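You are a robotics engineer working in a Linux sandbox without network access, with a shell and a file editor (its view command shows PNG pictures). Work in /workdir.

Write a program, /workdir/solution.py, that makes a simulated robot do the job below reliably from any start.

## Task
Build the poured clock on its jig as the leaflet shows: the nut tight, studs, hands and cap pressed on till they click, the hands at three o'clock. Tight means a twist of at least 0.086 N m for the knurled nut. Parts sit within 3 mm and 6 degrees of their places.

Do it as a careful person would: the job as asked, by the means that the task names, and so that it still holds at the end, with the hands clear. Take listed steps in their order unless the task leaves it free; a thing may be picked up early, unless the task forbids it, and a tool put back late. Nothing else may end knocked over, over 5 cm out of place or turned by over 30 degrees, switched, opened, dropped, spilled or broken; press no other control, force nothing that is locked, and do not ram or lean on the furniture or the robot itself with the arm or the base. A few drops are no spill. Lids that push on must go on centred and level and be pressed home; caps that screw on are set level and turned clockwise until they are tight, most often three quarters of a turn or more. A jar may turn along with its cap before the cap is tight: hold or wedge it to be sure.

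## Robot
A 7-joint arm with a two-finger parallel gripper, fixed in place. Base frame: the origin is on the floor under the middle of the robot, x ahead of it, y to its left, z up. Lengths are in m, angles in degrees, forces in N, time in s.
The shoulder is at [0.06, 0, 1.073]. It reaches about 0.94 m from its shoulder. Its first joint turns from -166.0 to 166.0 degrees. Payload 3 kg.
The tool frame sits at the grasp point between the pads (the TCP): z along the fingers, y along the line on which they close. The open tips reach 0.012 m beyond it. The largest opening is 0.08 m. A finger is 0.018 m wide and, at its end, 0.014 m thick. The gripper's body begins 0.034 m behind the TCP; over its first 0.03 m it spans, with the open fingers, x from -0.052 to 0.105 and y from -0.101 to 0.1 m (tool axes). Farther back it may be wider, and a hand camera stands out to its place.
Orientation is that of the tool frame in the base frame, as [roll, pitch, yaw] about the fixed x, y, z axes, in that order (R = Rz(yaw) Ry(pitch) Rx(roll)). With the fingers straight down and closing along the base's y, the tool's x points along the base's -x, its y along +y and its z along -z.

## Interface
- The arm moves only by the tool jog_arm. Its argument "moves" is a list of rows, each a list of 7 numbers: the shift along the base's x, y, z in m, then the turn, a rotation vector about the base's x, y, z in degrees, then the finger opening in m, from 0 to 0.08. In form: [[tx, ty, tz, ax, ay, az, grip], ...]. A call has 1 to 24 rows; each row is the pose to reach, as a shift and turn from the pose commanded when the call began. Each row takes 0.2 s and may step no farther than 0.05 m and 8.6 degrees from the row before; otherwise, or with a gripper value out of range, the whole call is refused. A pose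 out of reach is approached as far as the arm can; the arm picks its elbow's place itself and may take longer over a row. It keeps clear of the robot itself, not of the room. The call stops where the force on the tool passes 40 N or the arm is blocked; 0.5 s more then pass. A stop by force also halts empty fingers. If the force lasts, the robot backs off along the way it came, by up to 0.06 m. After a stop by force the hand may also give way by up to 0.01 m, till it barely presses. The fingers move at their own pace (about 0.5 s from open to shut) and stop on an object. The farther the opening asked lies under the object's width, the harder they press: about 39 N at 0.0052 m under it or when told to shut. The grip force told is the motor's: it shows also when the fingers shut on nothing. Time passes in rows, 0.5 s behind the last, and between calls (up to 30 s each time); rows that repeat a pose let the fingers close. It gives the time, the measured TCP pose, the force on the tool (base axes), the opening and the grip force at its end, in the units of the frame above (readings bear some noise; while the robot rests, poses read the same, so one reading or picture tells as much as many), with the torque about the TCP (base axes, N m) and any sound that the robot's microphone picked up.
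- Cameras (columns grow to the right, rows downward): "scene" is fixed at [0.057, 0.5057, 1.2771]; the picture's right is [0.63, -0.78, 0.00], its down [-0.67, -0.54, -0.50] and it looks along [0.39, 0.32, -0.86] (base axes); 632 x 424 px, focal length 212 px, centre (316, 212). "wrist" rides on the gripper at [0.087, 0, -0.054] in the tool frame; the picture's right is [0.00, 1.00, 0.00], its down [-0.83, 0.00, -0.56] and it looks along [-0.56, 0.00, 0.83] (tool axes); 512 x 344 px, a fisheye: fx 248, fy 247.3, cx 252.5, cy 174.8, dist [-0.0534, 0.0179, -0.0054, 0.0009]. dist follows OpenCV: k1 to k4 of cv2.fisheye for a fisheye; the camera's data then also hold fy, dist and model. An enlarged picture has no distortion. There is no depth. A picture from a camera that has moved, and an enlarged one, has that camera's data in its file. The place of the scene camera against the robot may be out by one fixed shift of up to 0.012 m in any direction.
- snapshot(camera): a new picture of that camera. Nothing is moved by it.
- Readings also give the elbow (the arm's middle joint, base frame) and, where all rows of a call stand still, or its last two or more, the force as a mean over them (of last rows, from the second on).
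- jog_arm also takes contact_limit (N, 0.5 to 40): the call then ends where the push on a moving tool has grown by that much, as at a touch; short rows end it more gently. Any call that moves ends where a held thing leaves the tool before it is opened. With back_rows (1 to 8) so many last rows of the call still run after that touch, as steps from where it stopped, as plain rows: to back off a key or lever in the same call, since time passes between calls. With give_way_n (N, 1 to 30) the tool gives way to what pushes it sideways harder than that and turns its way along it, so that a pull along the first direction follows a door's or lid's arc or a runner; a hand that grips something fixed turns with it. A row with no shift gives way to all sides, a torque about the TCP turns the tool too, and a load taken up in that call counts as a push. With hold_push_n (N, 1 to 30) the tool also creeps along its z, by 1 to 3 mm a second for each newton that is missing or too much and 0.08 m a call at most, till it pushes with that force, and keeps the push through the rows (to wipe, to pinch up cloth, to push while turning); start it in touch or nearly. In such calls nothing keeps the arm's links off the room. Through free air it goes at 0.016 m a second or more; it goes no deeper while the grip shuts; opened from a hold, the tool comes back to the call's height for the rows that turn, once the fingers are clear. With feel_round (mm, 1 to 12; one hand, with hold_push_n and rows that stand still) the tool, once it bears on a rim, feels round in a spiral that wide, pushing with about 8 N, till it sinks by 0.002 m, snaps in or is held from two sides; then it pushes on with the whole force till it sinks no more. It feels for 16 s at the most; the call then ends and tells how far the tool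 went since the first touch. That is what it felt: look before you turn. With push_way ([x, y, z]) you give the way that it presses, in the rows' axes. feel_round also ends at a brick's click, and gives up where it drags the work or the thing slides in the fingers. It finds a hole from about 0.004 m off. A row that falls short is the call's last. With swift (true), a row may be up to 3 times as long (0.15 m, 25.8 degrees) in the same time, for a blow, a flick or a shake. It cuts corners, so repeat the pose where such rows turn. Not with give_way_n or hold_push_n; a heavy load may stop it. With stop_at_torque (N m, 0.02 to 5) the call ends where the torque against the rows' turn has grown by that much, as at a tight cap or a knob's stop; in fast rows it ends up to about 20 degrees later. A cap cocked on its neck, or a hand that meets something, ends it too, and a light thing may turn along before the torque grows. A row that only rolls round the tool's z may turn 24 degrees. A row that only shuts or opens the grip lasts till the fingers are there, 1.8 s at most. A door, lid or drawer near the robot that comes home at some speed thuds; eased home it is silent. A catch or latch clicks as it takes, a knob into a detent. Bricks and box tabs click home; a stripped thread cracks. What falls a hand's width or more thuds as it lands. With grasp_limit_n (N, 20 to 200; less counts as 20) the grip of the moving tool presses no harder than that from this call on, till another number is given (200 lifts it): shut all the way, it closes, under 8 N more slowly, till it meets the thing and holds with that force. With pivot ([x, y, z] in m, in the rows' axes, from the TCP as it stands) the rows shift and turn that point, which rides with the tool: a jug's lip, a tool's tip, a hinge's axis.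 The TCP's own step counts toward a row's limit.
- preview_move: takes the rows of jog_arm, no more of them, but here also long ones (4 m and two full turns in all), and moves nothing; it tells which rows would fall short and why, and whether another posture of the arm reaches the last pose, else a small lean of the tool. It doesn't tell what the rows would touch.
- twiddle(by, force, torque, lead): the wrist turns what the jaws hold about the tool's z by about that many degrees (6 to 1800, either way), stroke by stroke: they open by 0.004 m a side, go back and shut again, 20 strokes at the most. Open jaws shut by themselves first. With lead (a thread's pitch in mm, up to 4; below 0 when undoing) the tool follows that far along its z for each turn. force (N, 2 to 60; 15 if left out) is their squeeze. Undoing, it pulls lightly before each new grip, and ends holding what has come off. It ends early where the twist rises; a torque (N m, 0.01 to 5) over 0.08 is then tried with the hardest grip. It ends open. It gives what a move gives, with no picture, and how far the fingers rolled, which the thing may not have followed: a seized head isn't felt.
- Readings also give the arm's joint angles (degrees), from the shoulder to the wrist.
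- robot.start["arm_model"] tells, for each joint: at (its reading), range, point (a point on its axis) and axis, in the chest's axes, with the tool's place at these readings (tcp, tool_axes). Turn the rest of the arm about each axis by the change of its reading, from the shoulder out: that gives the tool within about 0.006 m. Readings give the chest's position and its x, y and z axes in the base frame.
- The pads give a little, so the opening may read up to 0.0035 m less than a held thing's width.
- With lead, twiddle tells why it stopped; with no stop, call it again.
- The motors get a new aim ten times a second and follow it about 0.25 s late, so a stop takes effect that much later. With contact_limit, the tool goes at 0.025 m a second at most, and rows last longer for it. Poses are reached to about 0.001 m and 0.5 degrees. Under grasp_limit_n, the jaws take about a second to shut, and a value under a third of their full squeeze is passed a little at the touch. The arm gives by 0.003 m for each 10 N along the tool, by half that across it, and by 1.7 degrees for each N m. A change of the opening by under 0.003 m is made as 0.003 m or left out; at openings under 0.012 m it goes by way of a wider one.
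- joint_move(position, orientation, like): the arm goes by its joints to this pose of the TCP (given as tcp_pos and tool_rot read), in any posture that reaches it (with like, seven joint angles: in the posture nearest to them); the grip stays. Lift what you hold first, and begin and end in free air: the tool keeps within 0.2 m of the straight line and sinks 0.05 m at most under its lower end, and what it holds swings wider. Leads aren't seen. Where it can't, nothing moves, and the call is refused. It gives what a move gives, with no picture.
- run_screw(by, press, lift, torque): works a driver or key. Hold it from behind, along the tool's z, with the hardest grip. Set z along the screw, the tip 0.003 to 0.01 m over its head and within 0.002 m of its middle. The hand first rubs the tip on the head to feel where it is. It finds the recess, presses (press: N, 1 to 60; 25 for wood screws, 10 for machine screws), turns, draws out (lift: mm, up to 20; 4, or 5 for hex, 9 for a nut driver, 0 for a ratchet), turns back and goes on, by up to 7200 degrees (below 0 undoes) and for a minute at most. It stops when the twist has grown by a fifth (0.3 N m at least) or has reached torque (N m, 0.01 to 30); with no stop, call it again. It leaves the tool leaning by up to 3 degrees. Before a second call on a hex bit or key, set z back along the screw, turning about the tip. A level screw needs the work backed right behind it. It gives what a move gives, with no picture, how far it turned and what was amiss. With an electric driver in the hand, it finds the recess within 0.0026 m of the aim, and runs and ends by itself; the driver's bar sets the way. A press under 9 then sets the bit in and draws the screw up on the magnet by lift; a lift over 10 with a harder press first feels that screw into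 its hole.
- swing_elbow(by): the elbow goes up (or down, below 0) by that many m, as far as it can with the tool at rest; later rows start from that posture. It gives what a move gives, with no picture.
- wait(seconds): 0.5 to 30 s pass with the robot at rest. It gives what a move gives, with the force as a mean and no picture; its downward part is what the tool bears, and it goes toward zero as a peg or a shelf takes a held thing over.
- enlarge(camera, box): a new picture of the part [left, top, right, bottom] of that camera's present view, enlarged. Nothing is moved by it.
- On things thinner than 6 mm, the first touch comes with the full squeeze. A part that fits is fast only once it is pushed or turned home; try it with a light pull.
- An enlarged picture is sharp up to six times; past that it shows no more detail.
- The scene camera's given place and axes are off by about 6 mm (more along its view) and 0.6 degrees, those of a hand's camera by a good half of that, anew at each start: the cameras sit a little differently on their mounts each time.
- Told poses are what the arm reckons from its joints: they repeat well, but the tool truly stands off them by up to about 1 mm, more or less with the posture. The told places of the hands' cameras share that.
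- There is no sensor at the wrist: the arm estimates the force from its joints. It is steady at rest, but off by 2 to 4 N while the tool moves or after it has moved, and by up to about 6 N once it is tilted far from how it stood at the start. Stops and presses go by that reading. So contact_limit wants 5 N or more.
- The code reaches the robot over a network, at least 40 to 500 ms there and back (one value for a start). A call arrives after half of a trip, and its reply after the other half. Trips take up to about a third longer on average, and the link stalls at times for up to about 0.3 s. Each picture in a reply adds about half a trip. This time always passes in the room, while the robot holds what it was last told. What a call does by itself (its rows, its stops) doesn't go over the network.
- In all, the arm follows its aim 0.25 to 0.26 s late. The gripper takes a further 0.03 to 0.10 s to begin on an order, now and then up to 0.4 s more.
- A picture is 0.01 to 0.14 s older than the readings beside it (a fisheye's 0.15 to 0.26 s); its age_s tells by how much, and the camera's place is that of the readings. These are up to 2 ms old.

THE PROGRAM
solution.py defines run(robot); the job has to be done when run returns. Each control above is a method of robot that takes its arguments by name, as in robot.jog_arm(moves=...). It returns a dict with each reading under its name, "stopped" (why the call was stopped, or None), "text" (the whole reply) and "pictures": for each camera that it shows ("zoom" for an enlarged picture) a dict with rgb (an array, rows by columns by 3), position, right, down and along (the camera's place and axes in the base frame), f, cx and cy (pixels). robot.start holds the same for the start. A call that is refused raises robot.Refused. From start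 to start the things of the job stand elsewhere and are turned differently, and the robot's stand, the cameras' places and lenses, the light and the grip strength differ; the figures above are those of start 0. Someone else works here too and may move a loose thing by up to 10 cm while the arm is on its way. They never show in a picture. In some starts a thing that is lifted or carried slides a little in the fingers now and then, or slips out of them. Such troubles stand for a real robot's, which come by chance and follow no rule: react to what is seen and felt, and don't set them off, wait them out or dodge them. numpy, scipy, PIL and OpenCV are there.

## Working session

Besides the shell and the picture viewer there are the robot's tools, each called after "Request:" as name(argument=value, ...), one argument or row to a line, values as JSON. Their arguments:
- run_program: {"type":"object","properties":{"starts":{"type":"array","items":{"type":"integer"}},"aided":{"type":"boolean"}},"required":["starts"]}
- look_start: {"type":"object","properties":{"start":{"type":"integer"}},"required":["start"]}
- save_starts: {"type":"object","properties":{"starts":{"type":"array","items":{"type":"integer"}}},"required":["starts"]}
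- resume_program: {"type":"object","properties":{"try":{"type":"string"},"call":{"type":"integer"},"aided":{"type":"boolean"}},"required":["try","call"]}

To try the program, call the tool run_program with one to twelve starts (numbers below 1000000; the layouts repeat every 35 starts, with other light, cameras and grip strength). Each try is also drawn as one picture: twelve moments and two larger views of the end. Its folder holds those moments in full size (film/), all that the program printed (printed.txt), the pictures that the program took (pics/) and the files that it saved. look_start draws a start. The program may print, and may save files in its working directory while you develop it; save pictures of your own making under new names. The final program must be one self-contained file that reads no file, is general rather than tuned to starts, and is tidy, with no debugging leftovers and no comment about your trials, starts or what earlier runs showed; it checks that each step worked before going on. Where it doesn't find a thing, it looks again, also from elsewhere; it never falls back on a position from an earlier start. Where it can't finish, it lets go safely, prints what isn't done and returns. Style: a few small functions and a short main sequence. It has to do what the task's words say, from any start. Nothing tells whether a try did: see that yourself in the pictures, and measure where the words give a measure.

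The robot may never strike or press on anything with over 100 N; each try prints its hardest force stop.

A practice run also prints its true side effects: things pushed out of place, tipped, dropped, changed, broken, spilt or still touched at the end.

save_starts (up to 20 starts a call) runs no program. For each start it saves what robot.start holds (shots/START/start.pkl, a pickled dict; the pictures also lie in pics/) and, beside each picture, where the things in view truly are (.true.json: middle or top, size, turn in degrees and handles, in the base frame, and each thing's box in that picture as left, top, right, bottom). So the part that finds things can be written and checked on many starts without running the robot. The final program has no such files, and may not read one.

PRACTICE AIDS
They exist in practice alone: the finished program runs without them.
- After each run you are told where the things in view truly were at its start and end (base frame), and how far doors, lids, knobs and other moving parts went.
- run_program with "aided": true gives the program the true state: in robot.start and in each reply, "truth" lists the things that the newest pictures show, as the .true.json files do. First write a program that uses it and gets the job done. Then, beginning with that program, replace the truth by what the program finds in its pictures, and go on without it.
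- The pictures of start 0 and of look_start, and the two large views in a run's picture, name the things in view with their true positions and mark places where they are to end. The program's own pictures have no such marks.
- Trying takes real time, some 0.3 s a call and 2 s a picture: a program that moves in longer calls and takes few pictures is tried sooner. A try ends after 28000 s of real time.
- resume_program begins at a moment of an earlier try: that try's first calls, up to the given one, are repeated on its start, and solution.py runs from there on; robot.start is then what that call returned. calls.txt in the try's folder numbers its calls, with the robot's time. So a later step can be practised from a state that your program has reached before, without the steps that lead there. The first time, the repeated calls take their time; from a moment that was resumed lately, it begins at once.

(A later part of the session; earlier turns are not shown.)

```bash
cd /workdir && cat src/c_kit.py src/d_find.py
```

```text
# ---------------------------------------------------------------- the kit

def disc(radius, *heights, at=(0.0, 0.0)):
    """Corners of a disc, or with two heights of a cylinder."""
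    return np.concatenate([radius * unit(np.arange(0, 360, 10.0)) + [*at, z] for z in heights])


def block(xs, ys, zs):
    return np.array(list(product(xs, ys, zs)))


def all_round(step, axes=np.eye(3)):
    return [turned(0, 0, yaw) @ axes for yaw in range(0, 360, step)]


def kind(name, colour, solids, holes=(), margin=0.003, postures=(np.eye(3),), width=0.0, **traits):
    """A kind of thing, made of convex solids. A part's origin is the middle of where it is gripped.

    widths: of that place, for each yaw of the tool; tips: the fingertips' height there; grip: the opening
    asked to hold it; seat: its origin's height once it is fitted; snug: how far over its seat it first
    bears when it has found its way in."""
    corners = np.concatenate(solids)
    traits = {'widths': dict.fromkeys(range(0, 360, 15), width), 'tips': -0.0015, 'grip': 0.0, 'snug': 0.002, **traits}
    return Record(name=name, colour=colour, solids=solids, holes=holes, margin=margin, postures=postures, width=width,
                  corners=corners, size=np.linalg.norm(corners, axis=1).max(), top=corners[:, 2].max(), **traits)


def on_its_side(upright):
    """The kind fallen over, with its foot toward x and its origin halfway along."""
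    length, width = np.ptp(upright.corners[:, 2]), upright.width
    side = Pose([upright.top - length / 2, 0, 0], turned(0, -90, 0))
    return kind(upright.name, upright.colour, [side @ solid for solid in upright.solids], postures=all_round(10),
                width=width, widths={0: width, 90: length, 180: width, 270: length}, tips=0.002 - width / 2)


def ring(name, colour, width, thickness, **traits):
    return kind(name, colour, [disc(width / 2, -thickness / 2, thickness / 2)], [disc(0.0042, 0)], width=width, **traits)


def stud(name, colour, width):
    head = np.concatenate([disc(width / 2, -0.0045, 0.0037), disc(width / 2 - 0.0008, 0.0045)])
    peg = np.concatenate([disc(0.0025, -0.0045, -0.0097), disc(0.0015, -0.0115)])
    return kind(name, colour, [head, peg], width=width, seat=0.7895, snug=0.0059)


def hand(name, length, bore, seat):
    widths = (0.006, 0.003), (0.72 * length, 0.0045), (length, 0.0004)
    blade = np.concatenate([block([x], (-y, y), (-0.001, 0.001)) for x, y in widths])
    return kind(name, WHITE, [disc(0.007, -0.003, 0.003), blade], [disc(bore / 2, 0)], postures=all_round(6),
                widths={0: 0.014, 180: 0.014}, seat=seat, snug=0.005)


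NEST_TOP, PLATE_TOP, RACK_TOP, REST_TOP, FACE_TOP, SPINDLE_TOP = 0.763, 0.758, 0.754, 0.772, 0.785, 0.816
WALLS = [block(xs, ys, (-0.005, 0)) for xs, ys in (
    ((-0.034, 0.034), (-0.034, -0.029)), ((-0.034, -0.029), (-0.034, 0.034)), ((0.029, 0.034), (-0.034, 0.034)),
    ((-0.034, -0.0095), (0.029, 0.034)), ((0.0095, 0.034), (0.029, 0.034)))]
POSTS = [disc(radius, -0.005, top, at=(side * x, y)) for side in (-1, 1) for radius, top, x, y in (
    (0.006, 0.0125, 0.031, 0.0664), (0.006, 0.0125, 0.0707, 0.019), (0.006, 0.0125, 0.046, -0.046), (0.004, 0.025, 0.0288, -0.081))]
POSTS.append(disc(0.006, -0.005, 0.0125, at=(0, -0.08)))
NEST = kind('nest', BLACK, WALLS + POSTS, margin=0.006, postures=all_round(3))
PLATE = kind('jig', WOOD_ON_TABLE, [block((-0.085, 0.085), (-0.095, 0.095), [0])], margin=0.03, postures=all_round(15)[:12])
LEAFLET_FOOT = kind('leaflet', NOT_TABLE, [block((-0.12, 0.12), (0, 0.01), [0])], margin=0.01)
RACK_HOLE = kind('hole', DARK, [disc(0.0032, 0)], margin=0.004)

HOURS = 0.06 * unit(90 - 30.0 * np.arange(13))
HALVES = [np.concatenate([disc(0.0625, -0.008, 0, at=(x, 0.0292)), block([0], [-0.1034], (-0.008, 0))]) for x in (-0.0442, 0.0442)]
FACE = kind('face', BLACK, HALVES, margin=0.015, postures=all_round(5))
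RINGS = kind('face', CREAM, [disc(0.0046, 0) + mark for mark in HOURS[1:]], [disc(0.0027, 0) + mark for mark in HOURS[1:]])

CASE = np.concatenate([block((-0.028, 0.028), (-0.0265, 0.0265), (-0.0163, -0.0033)),
                       block((-0.0265, 0.0265), (-0.028, 0.028), (-0.0163, -0.0033)),
                       block((-0.0265, 0.0265), (-0.0265, 0.0265), (-0.0178, -0.0018))])
MOVEMENT = kind('movement', BLACK, [CASE], margin=0.006, postures=all_round(6)[:15], width=0.008, tips=0.003, seat=0.774)
SPINDLE = kind('spindle', BRIGHT, [disc(0.004, 0.013, 0.020), disc(0.00275, 0.020, 0.0295), disc(0.0017, 0.0295, 0.042)])
TAB_HOLE = kind('tab', UNLIKE_OUTSIDE, [disc(0.004, -0.0152, at=(0, 0.0402))])
RUBBER = ring('rubber washer', SOOT, 0.028, 0.003, tips=-0.003, grip=0.0255, seat=0.7755)
BRASS = ring('brass washer', GOLD, 0.020, 0.0016, tips=-0.0023, grip=0.017, seat=0.7858)
NUT = ring('nut', GOLD, 0.0218, 0.008, tips=-0.003, seat=0.7903)
GOLD_STUD = stud('gold stud', GOLD, 0.015)
WHITE_STUD = stud('white stud', WHITE, 0.012)
HOUR_HAND = hand('hour hand', 0.040, 0.0055, 0.7992)
MINUTE_HAND = hand('minute hand', 0.054, 0.0034, 0.8065)
CAP = kind('cap', GOLD, [np.concatenate([disc(0.006, -0.0045, 0.0045), disc(0.002, 0.0063)])],
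           width=0.012, tips=-0.002, seat=0.8145, snug=0.004)
FALLEN = [on_its_side(upright) for upright in (GOLD_STUD, WHITE_STUD, CAP)]
PARTS = [MOVEMENT, RUBBER, BRASS, NUT, GOLD_STUD, WHITE_STUD, HOUR_HAND, MINUTE_HAND, CAP, *FALLEN]


# ---------------------------------------------------------------- looking for things

SPOTS = [(0.0, 0.06), (0.27, 0.06), (0.27, -0.12), (0.0, -0.12), (-0.25, -0.12), (-0.25, 0.04)]
SPREAD = np.array([0.002, 0.002, 0.003, 1.5, 1.5, 4.0])


class Bench:
    """The arm and its camera, with what is known of the work."""

    def __init__(self, robot):
        self.arm = Arm(robot)
        self.eye = Eye(self.arm)
        self.jig = self.spindle = self.face = self.held = None
        self.surveys = {}

    def look(self, point, radius, height=0.15, lean=20, pitch=0, side=0.0, turn=0):
        """A picture of a point's surroundings, seen from this high and lean degrees off the vertical."""
        yaw = self.jig.yaw + 90 + turn
        sight = UP - np.tan(np.radians(lean)) * unit(yaw) + side / height * unit(yaw - 90)
        axes = tool_axes(yaw, pitch)
        for rise in np.arange(height, height + 0.2, 0.01):
            tool = within_reach(Pose(point + rise * sight - axes @ self.eye.mount.pos, axes), point)
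            if self.arm.is_clear(tool):
                break
        self.arm.travel(tool)
        return self.eye.zoom(point, radius)

    def stereo(self, point, radius):
        return [self.look(point, radius, side=side) for side in (-0.04, 0.04)]

    def survey(self, spot):
        self.surveys[spot] = self.look(self.jig @ [*spot, 0.755], 0.2, height=0.36, lean=3, pitch=20)

    def sightings(self, spot, kind, z=0.755):
        """(score, pose) of what looks like the kind in the last survey from a spot, but for pictures on face and leaflet."""
        view, middle = self.surveys[spot], self.jig @ [*spot, z]
        painted = view.pixels(np.concatenate([self.arm.things.get(name, [UP]) for name in {'face', 'leaflet'} - {kind.name}]))
        return [(score, pose) for score, pose in matches([view], kind, middle, 0.22, kind.margin / 3, kind.postures)
                if np.abs((pose.pos - middle) @ self.jig.axes).max() < 0.165 and flat(painted - view.pixels(pose.pos)).min() > 8]

    def search(self, kind, z=0.755):
        """Yields what may be the kind. It looks anew from each spot, the most promising first."""
        def promise(spot):
            return max([score for score, _ in self.sightings(spot, kind, z)], default=0)

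        for least in (0.55, 0.25):
            for spot in sorted(self.surveys, key=promise, reverse=True):
                self.survey(spot)
                yield from [pose for score, pose in self.sightings(spot, kind, z)[:4] if score > least]


def find_jig(bench):
    """Takes the jig from the scene camera's picture, then its nest from close by."""
    for attempt in range(3):
        scene = bench.arm.robot.snapshot(camera='scene')['pictures']['scene']
        plates = matches([View(scene, camera_pose(scene))], PLATE, at_height(SHOULDER, PLATE_TOP), 0.85, 0.006, PLATE.postures)
        for _, plate in plates[attempt:attempt + 1]:
            bench.jig = level(plate.pos, bearing(plate.pos - SHOULDER) - 105)
            view = bench.look(plate.pos, 0.18, height=0.34, lean=3, pitch=20)
            for score, nest in matches([view], NEST, at_height(plate.pos, NEST_TOP), 0.09, 0.002, NEST.postures)[:1]:
                if score > 0.45:
                    return place_jig(bench, nest)
    raise Trouble('the jig was not found')


def place_jig(bench, nest):
    bench.jig = level(at_height(nest.pos, 0), nest.yaw)
    plate = grid((-0.085, 0.085), (-0.1, 0.09), PLATE_TOP, 0.006).reshape(-1, 3)
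    bench.arm.things['jig'] = bench.jig @ np.concatenate([plate, np.concatenate(POSTS)[::3] + NEST_TOP * UP])


def measure_jig(bench):
    guess = bench.jig + NEST_TOP * UP
    views = [bench.look(guess.pos, 0.1, height=0.22, lean=5, pitch=20, turn=turn) for turn in (0, 90)]
    nest, quality = fit(views, NEST, guess, [0.004, 0.004, 0.0005, 0.01, 0.01, 2], (0.005, 0.003, 0.001, 0.0006))
    if quality < 0.3:
        raise Trouble('the nest does not show where it should')
    place_jig(bench, nest)


def find_leaflet(bench):
    """The leaflet leans back from a foot line behind the jig."""
    postures = [turned(0, 0, bench.jig.yaw + yaw) for yaw in range(-14, 15)]
    slope = grid((-0.5, 0.5), (0, 0.2), 0, 0.008).reshape(-1, 3)
    slope[:, 2] = slope[:, 1] / 0.72
    feet = matches([bench.surveys[SPOTS[0]]], LEAFLET_FOOT, bench.jig @ [0.03, 0.19, TABLE], 0.055, 0.002, postures)
    bench.arm.things['leaflet'] = (feet[0][1] if feet else bench.jig @ Pose([0, 0.15, TABLE])) @ slope


def face_points(face):
    points = grid((-0.11, 0.11), (-0.11, 0.1), 0, 0.005).reshape(-1, 3)
    hulls = [cv2.convexHull(half[:, :2].astype(np.float32)) for half in HALVES]
    return face @ [p for p in points if any(cv2.pointPolygonTest(hull, tuple(p[:2]), True) > -0.002 for hull in hulls)]


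def ring_pose(views, guess):
    """The face's pose by the white rings round its twelve holes."""
    postures = [turned(0, 0, guess.yaw + yaw) for yaw in (-3, -1.5, 0, 1.5, 3)]
    for _, rough in matches(views, RINGS, guess.pos, 0.015, 0.001, postures, np.arange(-3, 4) * 0.003)[:1]:
        pose, quality = fit(views, RINGS, rough, [0.002, 0.002, 0.003, 1, 1, 1], (0.0015, 0.0008, 0.0005))
        if quality > 0.6:
            return pose
    raise Trouble('the face does not show where it should')


def find_face(bench):
    """The face on its rest, by its outline."""
    for rough in bench.search(FACE, REST_TOP + 0.008):
        view = bench.look(rough.pos, 0.13, height=0.26, lean=5, pitch=20)
        for _, rough in matches([view], FACE, rough.pos, 0.03, 0.003, FACE.postures)[:1]:
            face, quality = fit([view], FACE, rough, [0.005, 0.005, 0.004, 0.01, 0.01, 4], (0.006, 0.003, 0.0015))
            if quality > 0.25:
                face = level(at_height(face.pos, REST_TOP + 0.008), face.yaw)
                bench.arm.things['face'] = face_points(face)
                return face
    raise Trouble('the face was not found')


def calibrate(bench):
    """Finds how the camera truly sits on the hand, from the face's rings seen from all sides."""
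    face, eye = find_face(bench), bench.eye
    views = [bench.look(face.pos, 0.075, *stand) for stand in (
        (0.16, 20, 0, 0, -60), (0.21, 0, 20, 0, 0), (0.15, 20, 0, -0.06, 0), (0.15, 20, 0, 0.06, 0), (0.14, 25, 0, 0, 60), (0.17, 20, 0, 0, 140))]
    seen = [view.pixels(ring_pose([view], face) @ HOURS) for view in views]

    def gaps(v):
        mount, marks = eye.told.nudged(v[:6]), face.nudged([v[6], v[7], 0, 0, 0, v[8]]) @ HOURS
        errors = [(lens(view.picture, (view.tool @ mount).inverse() @ marks) - uv) / view.picture['f'] for view, uv in zip(views, seen)]
        return np.concatenate([np.ravel(errors), v[:3] / 10, v[3:6] / 1000])

    best = least_squares(gaps, np.zeros(9), x_scale=[0.001] * 3 + [0.3] * 3 + [0.001, 0.001, 1])
    if np.std(best.fun) > 0.003:
        raise Trouble('the face moved between the pictures')
    eye.mount = eye.told.nudged(best.x[:6])


def tab_side(views, movement):
    """The movement's pose with its y axis toward the tab."""
    poses = [movement @ Pose(axes=axes) for axes in all_round(90)]
    return max(poses, key=lambda pose: fit(views, TAB_HOLE, pose, [0.001, 0.001, 0.002, 0.01, 0.01, 0.01], (0.0015, 0.0008))[1])


def examine(bench, kind, point):
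    """The part that stands or lies near a point, if it is more like this kind than like any other."""
    views, parts = bench.stereo(point, kind.size + 0.025), []
    for shape in [shape for shape in PARTS if shape.colour is kind.colour]:
        for _, rough in matches(views, shape, point, 0.015, shape.margin / 5, shape.postures, np.arange(-4, 4) * 0.004)[:1]:
            pose, quality = fit(views, shape, rough, SPREAD)
            parts.append(Record(kind=shape, pose=tab_side(views, pose) if kind is MOVEMENT else pose, views=views, quality=quality))
    part = max(parts, key=lambda part: part.quality, default=None)
    return part if part and part.quality > 0.6 and part.kind.name == kind.name else None


def find(bench, kind):
    for sighting in bench.search(kind):
        part = examine(bench, kind, sighting.pos)
        if part:
            return part
    raise Trouble(f'no {kind.name} was found')


def on_wood(view, point):
    return WOOD.share(*view.tones(point + disc(0.012, 0)[None])).mean() > 0.6


def free_rack_hole(bench):
    """An empty hole in the rack, one toward its front if it may be."""
    for middle in (0.2, -0.03), (0.2, -0.09), (0.2, 0.05):
        view = bench.look(bench.jig @ [*middle, RACK_TOP], 0.14, height=0.25, lean=3, pitch=20)
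        holes = matches([view], RACK_HOLE, bench.jig @ [*middle, RACK_TOP], 0.12, 0.001, RACK_HOLE.postures)
        places = [bench.jig.inverse() @ hole.pos for score, hole in holes if score > 0.4 and on_wood(view, hole.pos)]
        for place in sorted([place for place in places if 0.14 < place[0] < 0.275], key=lambda place: place[1]):
            guess = Pose(bench.jig @ place)
            hole, quality = fit(bench.stereo(guess.pos, 0.02), RACK_HOLE, guess, [0.002, 0.002, 0.001, 0.01, 0.01, 0.01])
            if quality > 0.7 and abs(hole.pos[2] - RACK_TOP) < 0.002:
                return at_height(hole.pos, RACK_TOP)
    raise Trouble('the rack shows no free hole')


def clutter(bench, part):
    """Points on the wood and the other parts that the pictures show beside a part; the jig's flat lugs are none."""
    points = []
    for z, colours in ((RACK_TOP, [WOOD]), (part.pose.pos[2] + 0.003, [GOLD, WHITE])):
        plane = around(at_height(part.pose.pos, z), 0.035, 0.0015)
        taken = np.min([sum(colour.share(*view.tones(plane)) for colour in colours) for view in part.views], axis=0) > 0.6
        lugs = np.all(np.abs((bench.jig.inverse() @ plane)[..., :2] + [0, 0.005]) < [0.11, 0.016], axis=-1)
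        points += list(plane[ndimage.binary_opening(taken) & ~lugs])
    for view, solid in product(part.views, part.kind.solids):
        hull = cv2.convexHull(view.pixels(part.pose @ solid).astype(np.float32))
        points = [p for p in points if cv2.pointPolygonTest(hull, tuple(view.pixels(p)), True) < -5]
    return np.reshape(points, (-1, 3))
```

```bash
cd /workdir && cat src/e_handle.py src/f_steps.py; cat devlib.py; cat lg.sh; cat sv.py; cat off.py
```

```text
# ---------------------------------------------------------------- taking and placing

PLAY = 0.008


def awkwardness(tool, opening, obstacles):
    """How badly a pose of the tool suits the room round it and the arm."""
    near = obstacles[(flat(obstacles - tool.pos) < 0.2) & (obstacles[:, 2] > tool.pos[2] - TIPS - 0.0005)]
    crowding = np.maximum(0.005 - clearances(tool, opening, near), 0).sum()
    twist = wrist_turn(tool)
    return 1000 * (crowding + max(overreach(tool), 0)) + 3 * (twist / 135) ** 8 + abs(twist + 60) / 200


def choose_grip(bench, part, goals):
    """The tool's pose in the part's frame, and the width there, that suit best where it lies and at one of its goals."""
    kind, base = part.kind, level(part.pose.pos, part.pose.yaw)
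    obstacles, nothing = np.concatenate([bench.arm.obstacles(), clutter(bench, part)]), np.zeros((0, 3))
    options = []
    for (turn, width), pitch in product(kind.widths.items(), (0, -8, 8, -16, 16)):
        middle = Pose((kind.tips + 0.003) * UP, tool_axes(turn, pitch)) @ Pose([0, 0, 0.003 - TIPS])
        later = min(awkwardness(goal @ middle, 0, nothing) for goal in goals) + abs(pitch) / 5
        askew = abs(part.pose.axes[:, 2] @ unit(base.yaw + turn))
        for shift in (0, -0.005, 0.005):
            grip = middle @ Pose([shift, 0, 0])
            cost = awkwardness(base @ grip, width + PLAY, obstacles) + later + 300 * abs(shift) + 20 * askew
            options.append((cost, grip, width))
    return min(options, key=lambda option: option[0])[1:]


def take(bench, part, grip, width):
    """Grips a part after a last look at it, and lifts it."""
    arm, kind = bench.arm, part.kind
    arm.travel(level(part.pose.pos, part.pose.yaw) @ grip + 0.045 * UP, width + PLAY)
    view = bench.eye.zoom(part.pose.pos, kind.size + 0.008)
    pose, _ = fit([*part.views, view], kind, part.pose, SPREAD, (0.0015, 0.0008))
    if fit([view], kind, pose, SPREAD / 4, [0.001])[1] < 0.3:
        raise Trouble('it is no longer where it was')
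    pose = level(pose.pos, pose.yaw)
    if arm.sink(pose @ grip) > 0.0025:
        raise Trouble('the fingers met something')
    arm.set_grip(kind.grip)
    hold = arm.pose.inverse() @ pose
    bench.held = Record(kind=kind, width=width, hold=Pose(hold.pos * [1, 0, 1], hold.axes), home=arm.aim)
    arm.rise()
    check_grip(bench)


def check_grip(bench):
    if not -0.0035 < bench.arm.opening - bench.held.width < 0.002:
        raise Trouble('it is not in the fingers')


def look_at_held(bench):
    """Finds how the part sits in the fingers now."""
    held, tool = bench.held, bench.arm.pose
    check_grip(bench)
    view = bench.eye.zoom(tool @ held.hold.pos, held.kind.size + 0.006)
    pose, quality = fit([view], held.kind, view.tool @ held.hold, [0.0006, 0.0006, 0.002, 1.5, 1.5, 3])
    if quality > 0.4:
        held.hold = view.tool.inverse() @ pose


def lower(bench, goals, rim, snug):
    """Lowers the held part past the height of a rim into the handiest goal; gives the tool's pose for that goal."""
    arm, held = bench.arm, bench.held
    goal = min(goals, key=lambda goal: awkwardness(goal @ held.hold.inverse(), held.width + PLAY, arm.obstacles()))
    over = (rim + 0.003 - (goal @ held.kind.corners)[:, 2].min()) * UP
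    arm.travel(goal @ held.hold.inverse() + over + 0.012 * UP)
    look_at_held(bench)
    tool = goal @ held.hold.inverse()
    arm.move(tool + over, step=0.005, rest=1)
    arm.settle()
    for attempt in range(4):
        if attempt:
            arm.follow([(arm.aim, arm.grip)] * 3, hold_push_n=9, feel_round=1 + attempt, push_way=[0, 0, -1])
            tool = Pose(at_height(arm.pose.pos, tool.pos[2]), tool.axes)
        if arm.pose.pos[2] < tool.pos[2] or arm.sink(tool, 6) < snug:
            return tool
    raise Trouble('it did not find its way in')


def release(bench):
    bench.arm.set_grip(bench.held.width + PLAY)
    bench.held = None


def carry(bench, part, goals, rim, snug):
    """Takes a part and lowers it into one of its goals, still held."""
    take(bench, part, *choose_grip(bench, part, goals))
    bench.arm.heard = ''
    return lower(bench, goals, rim, snug)


def stand_up(bench, part):
    """Lays a fallen part in the open, takes it with a tipped hand and tips that back; a stud goes into the rack."""
    kind, jig = part.kind, bench.jig
    spot = jig @ [0, -0.175, TABLE]
    foot = spot if kind.name == 'cap' else free_rack_hole(bench) - 0.005 * UP
    carry(bench, part, [level(spot + kind.width / 2 * UP, jig.yaw + 75)], TABLE, 0.004)
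    release(bench)
    part = examine(bench, kind, spot + 0.015 * UP)
    if not part or part.kind is not kind:
        raise Trouble('it rolled away')
    end = kind.corners[:, 0].max()
    take(bench, part, Pose([-end, 0, -kind.width / 2], tool_axes(180, 47)) @ Pose([0.009, 0, -TIPS]), kind.width)
    goal = level(foot, jig.yaw - 90) @ Pose([0.0007, 0, 0], turned(0, 73, 0)) @ Pose([-end, 0, 0])
    lower(bench, [goal], foot[2] + 0.005, 0.008 if kind.name == 'cap' else 0.003)
    release(bench)
    return foot


def put_in(bench, kind, goals, rim):
    """Finds a part of this kind and lowers it into its place, still held."""
    part = find(bench, kind)
    if part.kind is not kind:
        part = examine(bench, kind, at_height(stand_up(bench, part), 0.755))
    if not part or part.kind is not kind:
        raise Trouble('it did not stay upright')
    return carry(bench, part, goals, rim, kind.snug)


def press(arm, tool):
    """Presses ever harder toward this pose of the tool until something snaps, then eases off."""
    for depth in (0.003, 0.006, 0.009):
        if 'snap' not in arm.heard:
            arm.move(tool + -depth * UP, step=0.0012, contact_limit=32)
    arm.move(Pose(at_height(tool.pos, arm.pose.pos[2]), tool.axes))
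    return 'snap' in arm.heard


def touch(arm, point, opening, force=6):
    """Sets the fingertips, this far apart, down on what lies under a point; gives how far over the point that is."""
    tool = Pose(point + TIPS * UP, tool_axes(attitude(arm.aim)[2]))
    arm.move(raised(arm.aim, tool.pos[2] + 0.014))
    arm.move(within_reach(tool, point) + 0.014 * UP)
    arm.set_grip(opening)
    arm.sink(arm.aim + -0.018 * UP, force)
    return arm.pose.pos[2] - tool.pos[2]


def let_go(bench):
    """Puts back what is still in the fingers, and lifts the hand clear."""
    arm, held = bench.arm, bench.held
    bench.held = None
    if held and arm.opening > 0.003:
        arm.travel(held.home + 0.02 * UP)
        arm.sink(held.home)
    arm.set_grip(min(max(arm.opening + PLAY, 0.02), 0.08))
    arm.rise()


def persist(step, bench, *details):
    """Does a step, and after trouble does it again from its start."""
    for _ in range(4):
        try:
            return step(bench, *details)
        except Trouble as trouble:
            print(f'{step.__name__}: {trouble}')
            let_go(bench)
    raise Trouble(f'{step.__name__} failed again and again')


# ---------------------------------------------------------------- the steps

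def any_turn(point):
    return [Pose(point, axes) for axes in all_round(15)]


def look_round(bench):
    """Finds the jig and the leaflet, and sets the camera right."""
    find_jig(bench)
    for spot in SPOTS:
        bench.survey(spot)
    find_leaflet(bench)
    persist(calibrate, bench)
    persist(measure_jig, bench)
    for _, movement in max((bench.sightings(spot, MOVEMENT)[:1] for spot in SPOTS), key=lambda found: [score for score, _ in found]):
        bench.arm.things['movement'] = movement @ np.concatenate([grid((-0.03, 0.03), (-0.03, 0.03), 0.002, 0.006).reshape(-1, 3), disc(0.008, 0.043)])


def seat_movement(bench):
    arm, goal = bench.arm, bench.jig + MOVEMENT.seat * UP
    arm.things.pop('movement', None)
    put_in(bench, MOVEMENT, [goal], NEST_TOP)
    release(bench)
    spindle, quality = fit(bench.stereo(goal.pos + 0.025 * UP, 0.03), SPINDLE, goal, [0.002, 0.002, 0.003, 0.01, 0.01, 0.01], (0.002, 0.001, 0.0006))
    if quality < 0.4 or spindle.apart(goal)[0] > 0.003:
        raise Trouble('it is not down in the nest')
    bench.spindle = at_height(spindle.pos, 0)
    arm.things['spindle'] = bench.spindle + disc(0.002, SPINDLE_TOP)


def stud_in_the_way(bench):
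    """A loose stud that the face would cover or hem in, or None."""
    for spot in SPOTS[0], SPOTS[3]:
        bench.survey(spot)
        seen = [(score, kind, pose.pos) for kind in (GOLD_STUD, WHITE_STUD) for score, pose in bench.sightings(spot, kind)]
        for score, kind, point in sorted(seen, key=lambda sighting: -sighting[0]):
            distance = flat(point - bench.spindle)
            if score > 0.56 and 0.03 < distance < 0.16 and not (distance > 0.11 and on_wood(bench.surveys[spot], point)):
                part = examine(bench, kind, point)
                if part:
                    return part


def clear_studs(bench):
    for _ in range(12):
        part = stud_in_the_way(bench)
        if not part:
            return
        if part.kind is GOLD_STUD or part.kind is WHITE_STUD:
            carry(bench, part, any_turn(free_rack_hole(bench) + 0.005 * UP), RACK_TOP, 0.003)
            release(bench)
        else:
            stand_up(bench, part)


def put_washer(bench, kind):
    seat = at_height(bench.spindle, kind.seat)
    put_in(bench, kind, any_turn(seat + 0.003 * UP), SPINDLE_TOP)
    release(bench)
    if abs(touch(bench.arm, seat + kind.top * UP, 0.012)) > 0.0018:
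        raise Trouble('it does not lie on its seat')


def scoop(face, lift, slope, opening):
    """The tool on its side, its lower finger under the face's tip, which it has tipped up by lift degrees."""
    edge = face @ ([0, 0.04, -0.008] - turned(-lift, 0, 0) @ [0, 0.131, 0])
    return Pose(edge, tool_axes(face.yaw + 180, 0, 90 - slope)) @ Pose([0, -opening / 2, 0.008])


def take_face(bench):
    """Slips a finger under the face's tip, tips it up on its rest and pinches it."""
    arm, face = bench.arm, find_face(bench)
    face = ring_pose([bench.look(face.pos, 0.075, height=0.2, lean=5, pitch=15)], face)
    face = level(at_height(face.pos, REST_TOP + 0.008), face.yaw)
    under = scoop(face, 0, 48, 0.05) + -0.0015 * UP
    before = under + -0.045 * face.axes[:, 1]
    arm.travel(before + 0.1 * UP, 0.05)
    if not (arm.move(before, step=0.005, contact_limit=8) and arm.move(under, step=0.005, rest=2)):
        raise Trouble('the hand met something')
    tipping = [*np.linspace((0, 48, 0.05), (8, 42, 0.04), 9), *np.linspace((8, 42, 0.04), (12, 37, 0.028), 7)]
    arm.follow([(scoop(face, *state), state[2]) for state in tipping] + [(scoop(face, 12, 37, 0.02), 0.0)] * 6)
    arm.follow([(scoop(face, *state), 0.0) for state in np.linspace((12, 37, 0.02), (22, 25, 0.009), 11)])
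    arm.move(Pose(at_height(arm.aim.pos, 0.875), tool_axes(face.yaw + 180, 0, 80)), step=0.008, rest=1)
    if arm.opening < 0.003:
        raise Trouble('it is not in the fingers')


def face_in_hand(bench):
    """The pose of the face's middle in the tool's frame, from its outline seen edge on."""
    views = [bench.eye.enlarge(box) for box in ([192, 0, 312, 110], [192, 220, 312, 340])]
    middle = Pose([0, 0.083, 0])
    outline = kind('face', BLACK, [middle @ np.concatenate(HALVES) + 0.004 * UP])
    pinch, quality = fit(views, outline, views[0].tool @ Pose(axes=turned(90, 0, 0)),
                         [0.002, 0.004, 0.001, 1, 1, 5], (0.006, 0.003, 0.001, 0.0006))
    return views[0].tool.inverse() @ pinch @ middle


def lay_face(bench):
    arm, jig = bench.arm, bench.jig

    def tool(z, slope):
        return Pose(at_height(bench.spindle, z), jig.axes @ turned(-slope, 0, 0)) @ hold.inverse()

    take_face(bench)
    hold = Pose([0, 0, 0.083], turned(90, 0, 0))
    arm.move(tool(0.846, 10), rest=1)
    hold = face_in_hand(bench)
    arm.move(tool(0.828, 10), step=0.005, rest=1)
    arm.follow([(tool(*state), 0.0) for state in [*np.linspace((0.828, 10), (0.824, 10), 4), *np.linspace((0.824, 10), (0.8065, 16), 14)]])
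    arm.follow([(arm.aim, opening) for opening in (0.012, 0.012, 0.016, 0.02, 0.02, *np.linspace(0.024, 0.06, 10), 0.06)])
    arm.follow([(pose, 0.08) for pose in path(arm.aim, arm.aim + -0.045 * jig.axes[:, 1], 0.004)])
    arm.rise(0.92)


def measure_face(bench):
    """Notes where the face lies on the jig, once it lies flat; where it is cocked, its high side is pressed down."""
    goal = level(at_height(bench.spindle, FACE_TOP), bench.jig.yaw)
    bench.arm.things['face'] = face_points(goal)
    for force in (6, 12, 20, None):
        face = ring_pose([bench.look(goal.pos, 0.07, turn=turn) for turn in (0, 90)], goal)
        bench.face = level(at_height(face.pos, 0), face.yaw)
        if flat(face.pos - goal.pos) < 0.003 and face.apart(goal)[1] < 6:
            if face.tilt() < 1 and face.pos[2] < FACE_TOP + 0.0015:
                return
            if force:
                touch(bench.arm, goal.pos - 0.04 * unit(bearing(face.axes[:, 2])), 0.0, force)
    raise Trouble('the face does not lie on the jig as it should')


def twiddle(bench, by, torque):
    """Turns the nut from a centred grip; tells whether it met this twist."""
    arm = bench.arm
    arm.move(Pose(at_height(bench.spindle, 0.8015), tool_axes(attitude(arm.aim)[2])), step=0.003, rest=1)
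    reply = arm.robot.twiddle(by=by, force=15, lead=1.25, torque=torque)
    arm.read(reply)
    arm.aim, arm.grip, arm.rests = arm.pose, NUT.width + 0.012, 0
    arm.set_grip(arm.grip)
    arm.unwind()
    return 'twist' in str(reply['stopped'])


def screw_nut(bench):
    seat = Pose(at_height(bench.spindle, NUT.seat))
    persist(put_in, bench, NUT, any_turn(seat.pos + 0.0075 * UP), SPINDLE_TOP)
    release(bench)
    for _ in range(3):
        bench.arm.unwind()
        if any(twiddle(bench, 720, 0.12) for _ in range(5)):
            for _ in range(3):
                twiddle(bench, 60, 0.2)
        nut, quality = fit(bench.stereo(seat.pos, 0.025), NUT, seat, SPREAD)
        if quality > 0.4 and nut.pos[2] < NUT.seat + 0.0012:
            return measure_face(bench)
        bench.arm.travel(Pose(at_height(bench.spindle, 0.83), tool_axes(bearing(bench.spindle - SHOULDER) + 45)), 0.03)
    raise Trouble('the nut does not go down')


def press_on(bench, kind, goals, rim):
    """Fits a part that is pressed on till it clicks; if the grip is too weak for that, the fingertips do it."""
    arm = bench.arm
    clicked = press(arm, persist(put_in, bench, kind, goals, rim))
    release(bench)
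    if not clicked:
        height = touch(arm, goals[0].pos + kind.top * UP, 0.007 if kind.holes else 0.0)
        if not press(arm, arm.aim + -height * UP) and arm.pose.pos[2] - TIPS > kind.seat + kind.top + 0.001:
            raise Trouble(f'the {kind.name} does not click')


def set_stud(bench, hour):
    kind = WHITE_STUD if hour % 3 else GOLD_STUD
    seat = bench.face @ HOURS[hour] + kind.seat * UP
    press_on(bench, kind, any_turn(seat), FACE_TOP)
    bench.arm.things[hour] = seat + disc(kind.width / 2, kind.top)[::3]


def set_hand(bench, kind, hour):
    measure_face(bench)
    press_on(bench, kind, [level(at_height(bench.face.pos, kind.seat), bench.face.yaw + bearing(HOURS[hour]))], SPINDLE_TOP)


def set_cap(bench):
    press_on(bench, CAP, any_turn(at_height(bench.face.pos, CAP.seat)), SPINDLE_TOP)


def run(robot):
    bench = Bench(robot)
    steps = [('the look round', look_round),
             ('the movement', lambda bench: persist(seat_movement, bench)),
             ('clearing the jig', lambda bench: persist(clear_studs, bench)),
             ('the rubber washer', lambda bench: persist(put_washer, bench, RUBBER)),
             ('the face', lambda bench: persist(lay_face, bench)), ('seating the face', measure_face),
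             ('the brass washer', lambda bench: persist(put_washer, bench, BRASS)),
             ('the nut', screw_nut),
             *[(f'the stud at {hour}', set_stud, hour) for hour in (12, 3, 6, 9, 1, 2, 4, 5, 7, 8, 10, 11)],
             ('the hour hand', set_hand, HOUR_HAND, 3), ('the minute hand', set_hand, MINUTE_HAND, 12), ('the cap', set_cap)]
    for done, (name, step, *details) in enumerate(steps):
        try:
            step(bench, *details)
        except (Trouble, robot.Refused) as trouble:
            print(f'Stopped at {name}: {trouble}. Not done:', ', '.join(left[0] for left in steps[done:]))
            break
    let_go(bench)


# ================= development hooks
import pickle,sys,traceback
np.set_printoptions(precision=4,suppress=True,linewidth=200)
DEV=Record(n=0,pic=0,t=0,truth=[],bench=None,views=[])
KNOWN={'time_s','tcp_pos','tool_rot','force','moment','opening','grip_force','joint angles','elbow','stopped','text','pictures','truth','mean force','chest position','chest axes',"joints allow a turn about the tool's z of",'arm_model','stops so far'}
def say(*a): print(f'[{DEV.n} {DEV.t:.0f}]',*a,flush=True)
class Spy:
    def __init__(s,robot): s._r=robot; s.start=robot.start; s.Refused=robot.Refused
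    def __getattr__(s,k):
        f=getattr(s._r,k)
        def g(**kw):
            r=f(**kw); DEV.n+=1; DEV.t=r.get('time_s',DEV.t)
            if r.get('truth') is not None: DEV.truth=r['truth']
            x={k:v for k,v in r.items() if k not in KNOWN and not k.startswith('stopped in')}
            if k not in('snapshot','enlarge') and (r['stopped'] or x or kw.get('contact_limit',0)>30): say('   #',k,r.get('tcp_pos'),'F',r.get('force'),'w',r.get('opening'),(r['stopped'] or '').replace('the force on the tool changed by as much as was asked','touch')[:70],x or '')
            return r
        return g
def _wrap(name,before=None,after=None):
    f=globals()[name]
    def g(*a,**k):
        if before: before(*a,**k)
        r=f(*a,**k)
        if after: after(r,*a,**k)
        return r
    g.__name__=name; globals()[name]=g
_enl=Eye.enlarge
def _enlarge(s,box):
    v=_enl(s,box); DEV.pic+=1; v.n=DEV.pic; fr=sys._getframe(1); names=[]
    while fr and len(names)<3:
        if fr.f_code.co_name not in('g','zoom','look','stereo','<listcomp>','persist'): names.append(fr.f_code.co_name)
        fr=fr.f_back
    p=dict(v.picture); p['rgb']=cv2.imencode('.jpg',p['rgb'],[cv2.IMWRITE_JPEG_QUALITY,95,cv2.IMWRITE_JPEG_SAMPLING_FACTOR,cv2.IMWRITE_JPEG_SAMPLING_FACTOR_444])[1]
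    with open('views.pkl','ab') as f: pickle.dump(dict(n=v.n,call=DEV.n,tag='/'.join(names),picture=p,camera=(v.camera.pos,v.camera.axes),tool=(v.tool.pos,v.tool.axes),table=v.table,truth=DEV.truth),f)
    return v
Eye.enlarge=_enlarge
def _truth(kind,pose):
    c=[x for x in DEV.truth if kind.name.split()[0] in x['name'] and kind.name.split()[-1] in x['name'] and flat(np.array(x['centre'])-pose.pos)<0.04]
    if not c: return ''
    x=min(c,key=lambda x:flat(np.array(x['centre'])-pose.pos)); return f"| true {np.round((np.array(x['centre'])-pose.pos)*1e3,1)} yaw {x['yaw']} tilt {x['tilt']} z {x['foot_top_z']}"
def _fit(r,views,kind,guess,*a):
    who=sys._getframe(2).f_code.co_name
    if who.startswith('<') or (who=='examine' and r[1]<0.55): return
    d=guess.inverse()@r[0]
    with open('fits.pkl','ab') as f: pickle.dump(dict(who=who,views=[v.n for v in views],kind=kind.name,solids=kind.solids,guess=(guess.pos,guess.axes),pose=(r[0].pos,r[0].axes),q=r[1]),f)
    say('  fit',who,kind.name+('(lying)' if any(kind is k for k in FALLEN) else ''),[v.n for v in views],r[0].pos,f'yaw {r[0].yaw:.1f} tilt {r[0].tilt():.1f} q {r[1]:.2f} moved',np.round((r[0].pos-guess.pos)*1e3,1),f'{guess.apart(r[0])[1]:.1f}',_truth(kind,r[0]))
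_wrap('fit',after=_fit)
def _grip(r,bench,part,goals):
    g,w=r; t=level(part.pose.pos,part.pose.yaw)@g
    say('  grip at',np.round(bench.jig.inverse()@part.pose.pos,3),'yaw',round(wrap(attitude(t)[2]-bench.jig.yaw-90)),'lean',round(flat(attitude(t))),'shift',round((g.inverse()@((part.kind.tips+0.003)*UP))[0]*1e3),'w',round(w,4),'clear',np.round(clearances(t,w+PLAY,np.array([p for p in np.concatenate([bench.arm.obstacles(),clutter(bench,part)]) if p[2]>t.pos[2]-TIPS-0.0005]))*1e3),'over',round(overreach(t)*1e3))
_wrap('choose_grip',after=_grip)
_wrap('look_at_held',after=lambda r,b:say('  held',b.held.hold.pos*1e3,'w',b.arm.opening,'aim-pose',(b.arm.aim.pos-b.arm.pose.pos)*1e3,[round(x) for x in b.arm.reply['joint angles']]))
_wrap('lower',after=lambda r,b,*a:say('  lowered: tool-goal',(b.arm.pose.pos-r.pos)*1e3,'F',b.arm.reply['force']))
_wrap('press',after=lambda r,arm,t:say('  pressed',r,(arm.pose.pos-t.pos)*1e3))
_wrap('touch',after=lambda r,*a:say('  touch',round(r*1e3,1)))
_wrap('calibrate',after=lambda r,b:say('  mount',(b.eye.told.inverse()@b.eye.mount).pos*1e3,b.eye.told.apart(b.eye.mount)[1]))
_wrap('find_leaflet',after=lambda r,b:say('  leaflet',b.jig.inverse()@b.arm.things['leaflet'][[0,125]]))
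def _state(b):
    S=lambda p:None if p is None else (p.pos.tolist(),p.axes.tolist())
    with open('states.pkl','ab') as f: pickle.dump(dict(call=DEV.n,jig=S(b.jig),face=S(b.face),spindle=b.spindle,mount=S(b.eye.mount),told=S(b.eye.told),table=b.eye.table,things=b.arm.things),f)
for _n in ('look_round','clear_studs','stand_up','seat_movement','put_washer','lay_face','measure_face','screw_nut','set_stud','set_hand','set_cap'):
    _wrap(_n,before=lambda b,*a,_n=_n:(say('==',_n,*[getattr(x,'name',x if isinstance(x,int) else '') for x in a]),_state(b)))
_run=run
def run(robot):
    try: _run(Spy(robot))
    except Exception: traceback.print_exc(file=sys.stdout)
    say('end')
#!/bin/sh
# condensed log
grep -v "fit take .* \[[0-9]*\] \|fit ring_pose\|fit free_rack" runs/$1*/printed.txt | sed -e 's/yaw -\?[0-9.]* tilt/tilt/; s/moved \[[^]]*\] [0-9.]*//; s/; the commanded pose now lies.*//; s/  */ /g' | cut -c1-${2:-150}
# sv.py cols size RUN:n,n,n RUN:n-n ...
import sys
exec(open('/workdir/off.py').read())
ims=[]
for a in sys.argv[3:]:
    r,ns=a.split(':'); R=Run(r)
    for x in ns.split(','):
        lo,_,hi=x.partition('-')
        ims+=[R.pic(n) for n in range(int(lo),int(hi or lo)+1)]
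sheet(ims,int(sys.argv[1]),int(sys.argv[2]))
import glob,pickle,os,time
for f in sorted(glob.glob('/workdir/src/[a-y]_*.py')): exec(compile(open(f).read(),f,'exec'))
from mont import mont
np.set_printoptions(precision=4,suppress=True,linewidth=200)
def rundir(run): return sorted(glob.glob(f'/workdir/runs/{run}*'))[0]
def load(run): return pickle.load(open(rundir(run)+'/log.pkl','rb'))
MOUNT0=Pose([0.0866,0,-0.0536],Rotation.from_matrix(np.array([[0.0, -0.827, -0.5622], [1.0, 0.0, 0.0], [0.0, -0.5622, 0.827]])).as_matrix())
def oldview(c,mount=MOUNT0,table=None):
    tool=camera_pose(c)@MOUNT0.inverse(); v=View(c,tool@mount,table); v.tool=tool; return v
def draw(view,kind=None,pose=None,k=1,tag=''):
    im=cv2.resize(view.picture['rgb'][:,:,::-1].astype(np.uint8),None,fx=k,fy=k)
    if kind and pose:
        S=[pose@s for s in kind.solids]; mix,n=outline(view,S)
        for u in (view.pixels(mix@np.concatenate(S))+.5)*k-.5: cv2.circle(im,(int(u[0]*16),int(u[1]*16)),14,(255,0,255),-1,cv2.LINE_AA,4)
    cv2.putText(im,tag,(3,20),0,0.7,(0,255,255),2)
    return im
def classes(view):
    t=view.image.transpose(2,0,1)
    im=GOLD.share(*t)[...,None]*[0,220,255]+WHITE.share(*t)[...,None]*[255,255,255]+BLACK.share(*t)[...,None]*[255,60,0]+WOOD.share(*t)[...,None]*[0,0,140]
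    return np.clip(im,0,255).astype(np.uint8)
def unpickle(path):
    out=[]
    with open(path,'rb') as f:
        while True:
            try: out.append(pickle.load(f))
            except EOFError: return out
class Run:
    def __init__(s,name):
        s.dir=rundir(name); s.raw={v['n']:v for v in unpickle(s.dir+'/views.pkl')}; s.fits=unpickle(s.dir+'/fits.pkl'); s.states=unpickle(s.dir+'/states.pkl')
    def view(s,n):
        r=s.raw[n]; p=dict(r['picture']); p['rgb']=cv2.imdecode(p['rgb'],1); v=View(p,Pose(*r['camera']),r['table']); v.tool=Pose(*r['tool']); v.n=n; v.truth=r['truth']; v.tag=r['tag']; return v
    def bench(s,k=-1):
        st=s.states[k]; P=lambda p:None if p is None else Pose(p[0],np.array(p[1]))
        b=Bench.__new__(Bench); b.arm=Arm.__new__(Arm); b.arm.things=st['things']; b.jig=P(st['jig']); b.face=P(st['face']); b.spindle=st['spindle']; b.surveys={}; b.eye=Record(mount=P(st['mount']),told=P(st['told'])); return b
    def pic(s,n):
        v=s.view(n); fs=[f for f in s.fits if n in f['views']]
        if not fs: return draw(v,tag=f'{n} {v.tag[:22]}')
        f=fs[-1]; return draw(v,Record(solids=f['solids']),Pose(*f['pose']),tag=f"{n} {f['who'][:14]} {f['q']:.2f}")
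def sheet(ims,cols=4,size=400,name='m'):
    ims=[cv2.copyMakeBorder(i,0,max(i.shape[:2])-i.shape[0],0,max(i.shape[:2])-i.shape[1],0) for i in ims]
    ims=[cv2.resize(i,(size,size),interpolation=cv2.INTER_AREA) for i in ims]
    while len(ims)%cols: ims.append(ims[0]*0)
    cv2.imwrite(f'/workdir/pics/{name}.png',np.vstack([np.hstack(ims[i:i+cols]) for i in range(0,len(ims),cols)]))
```

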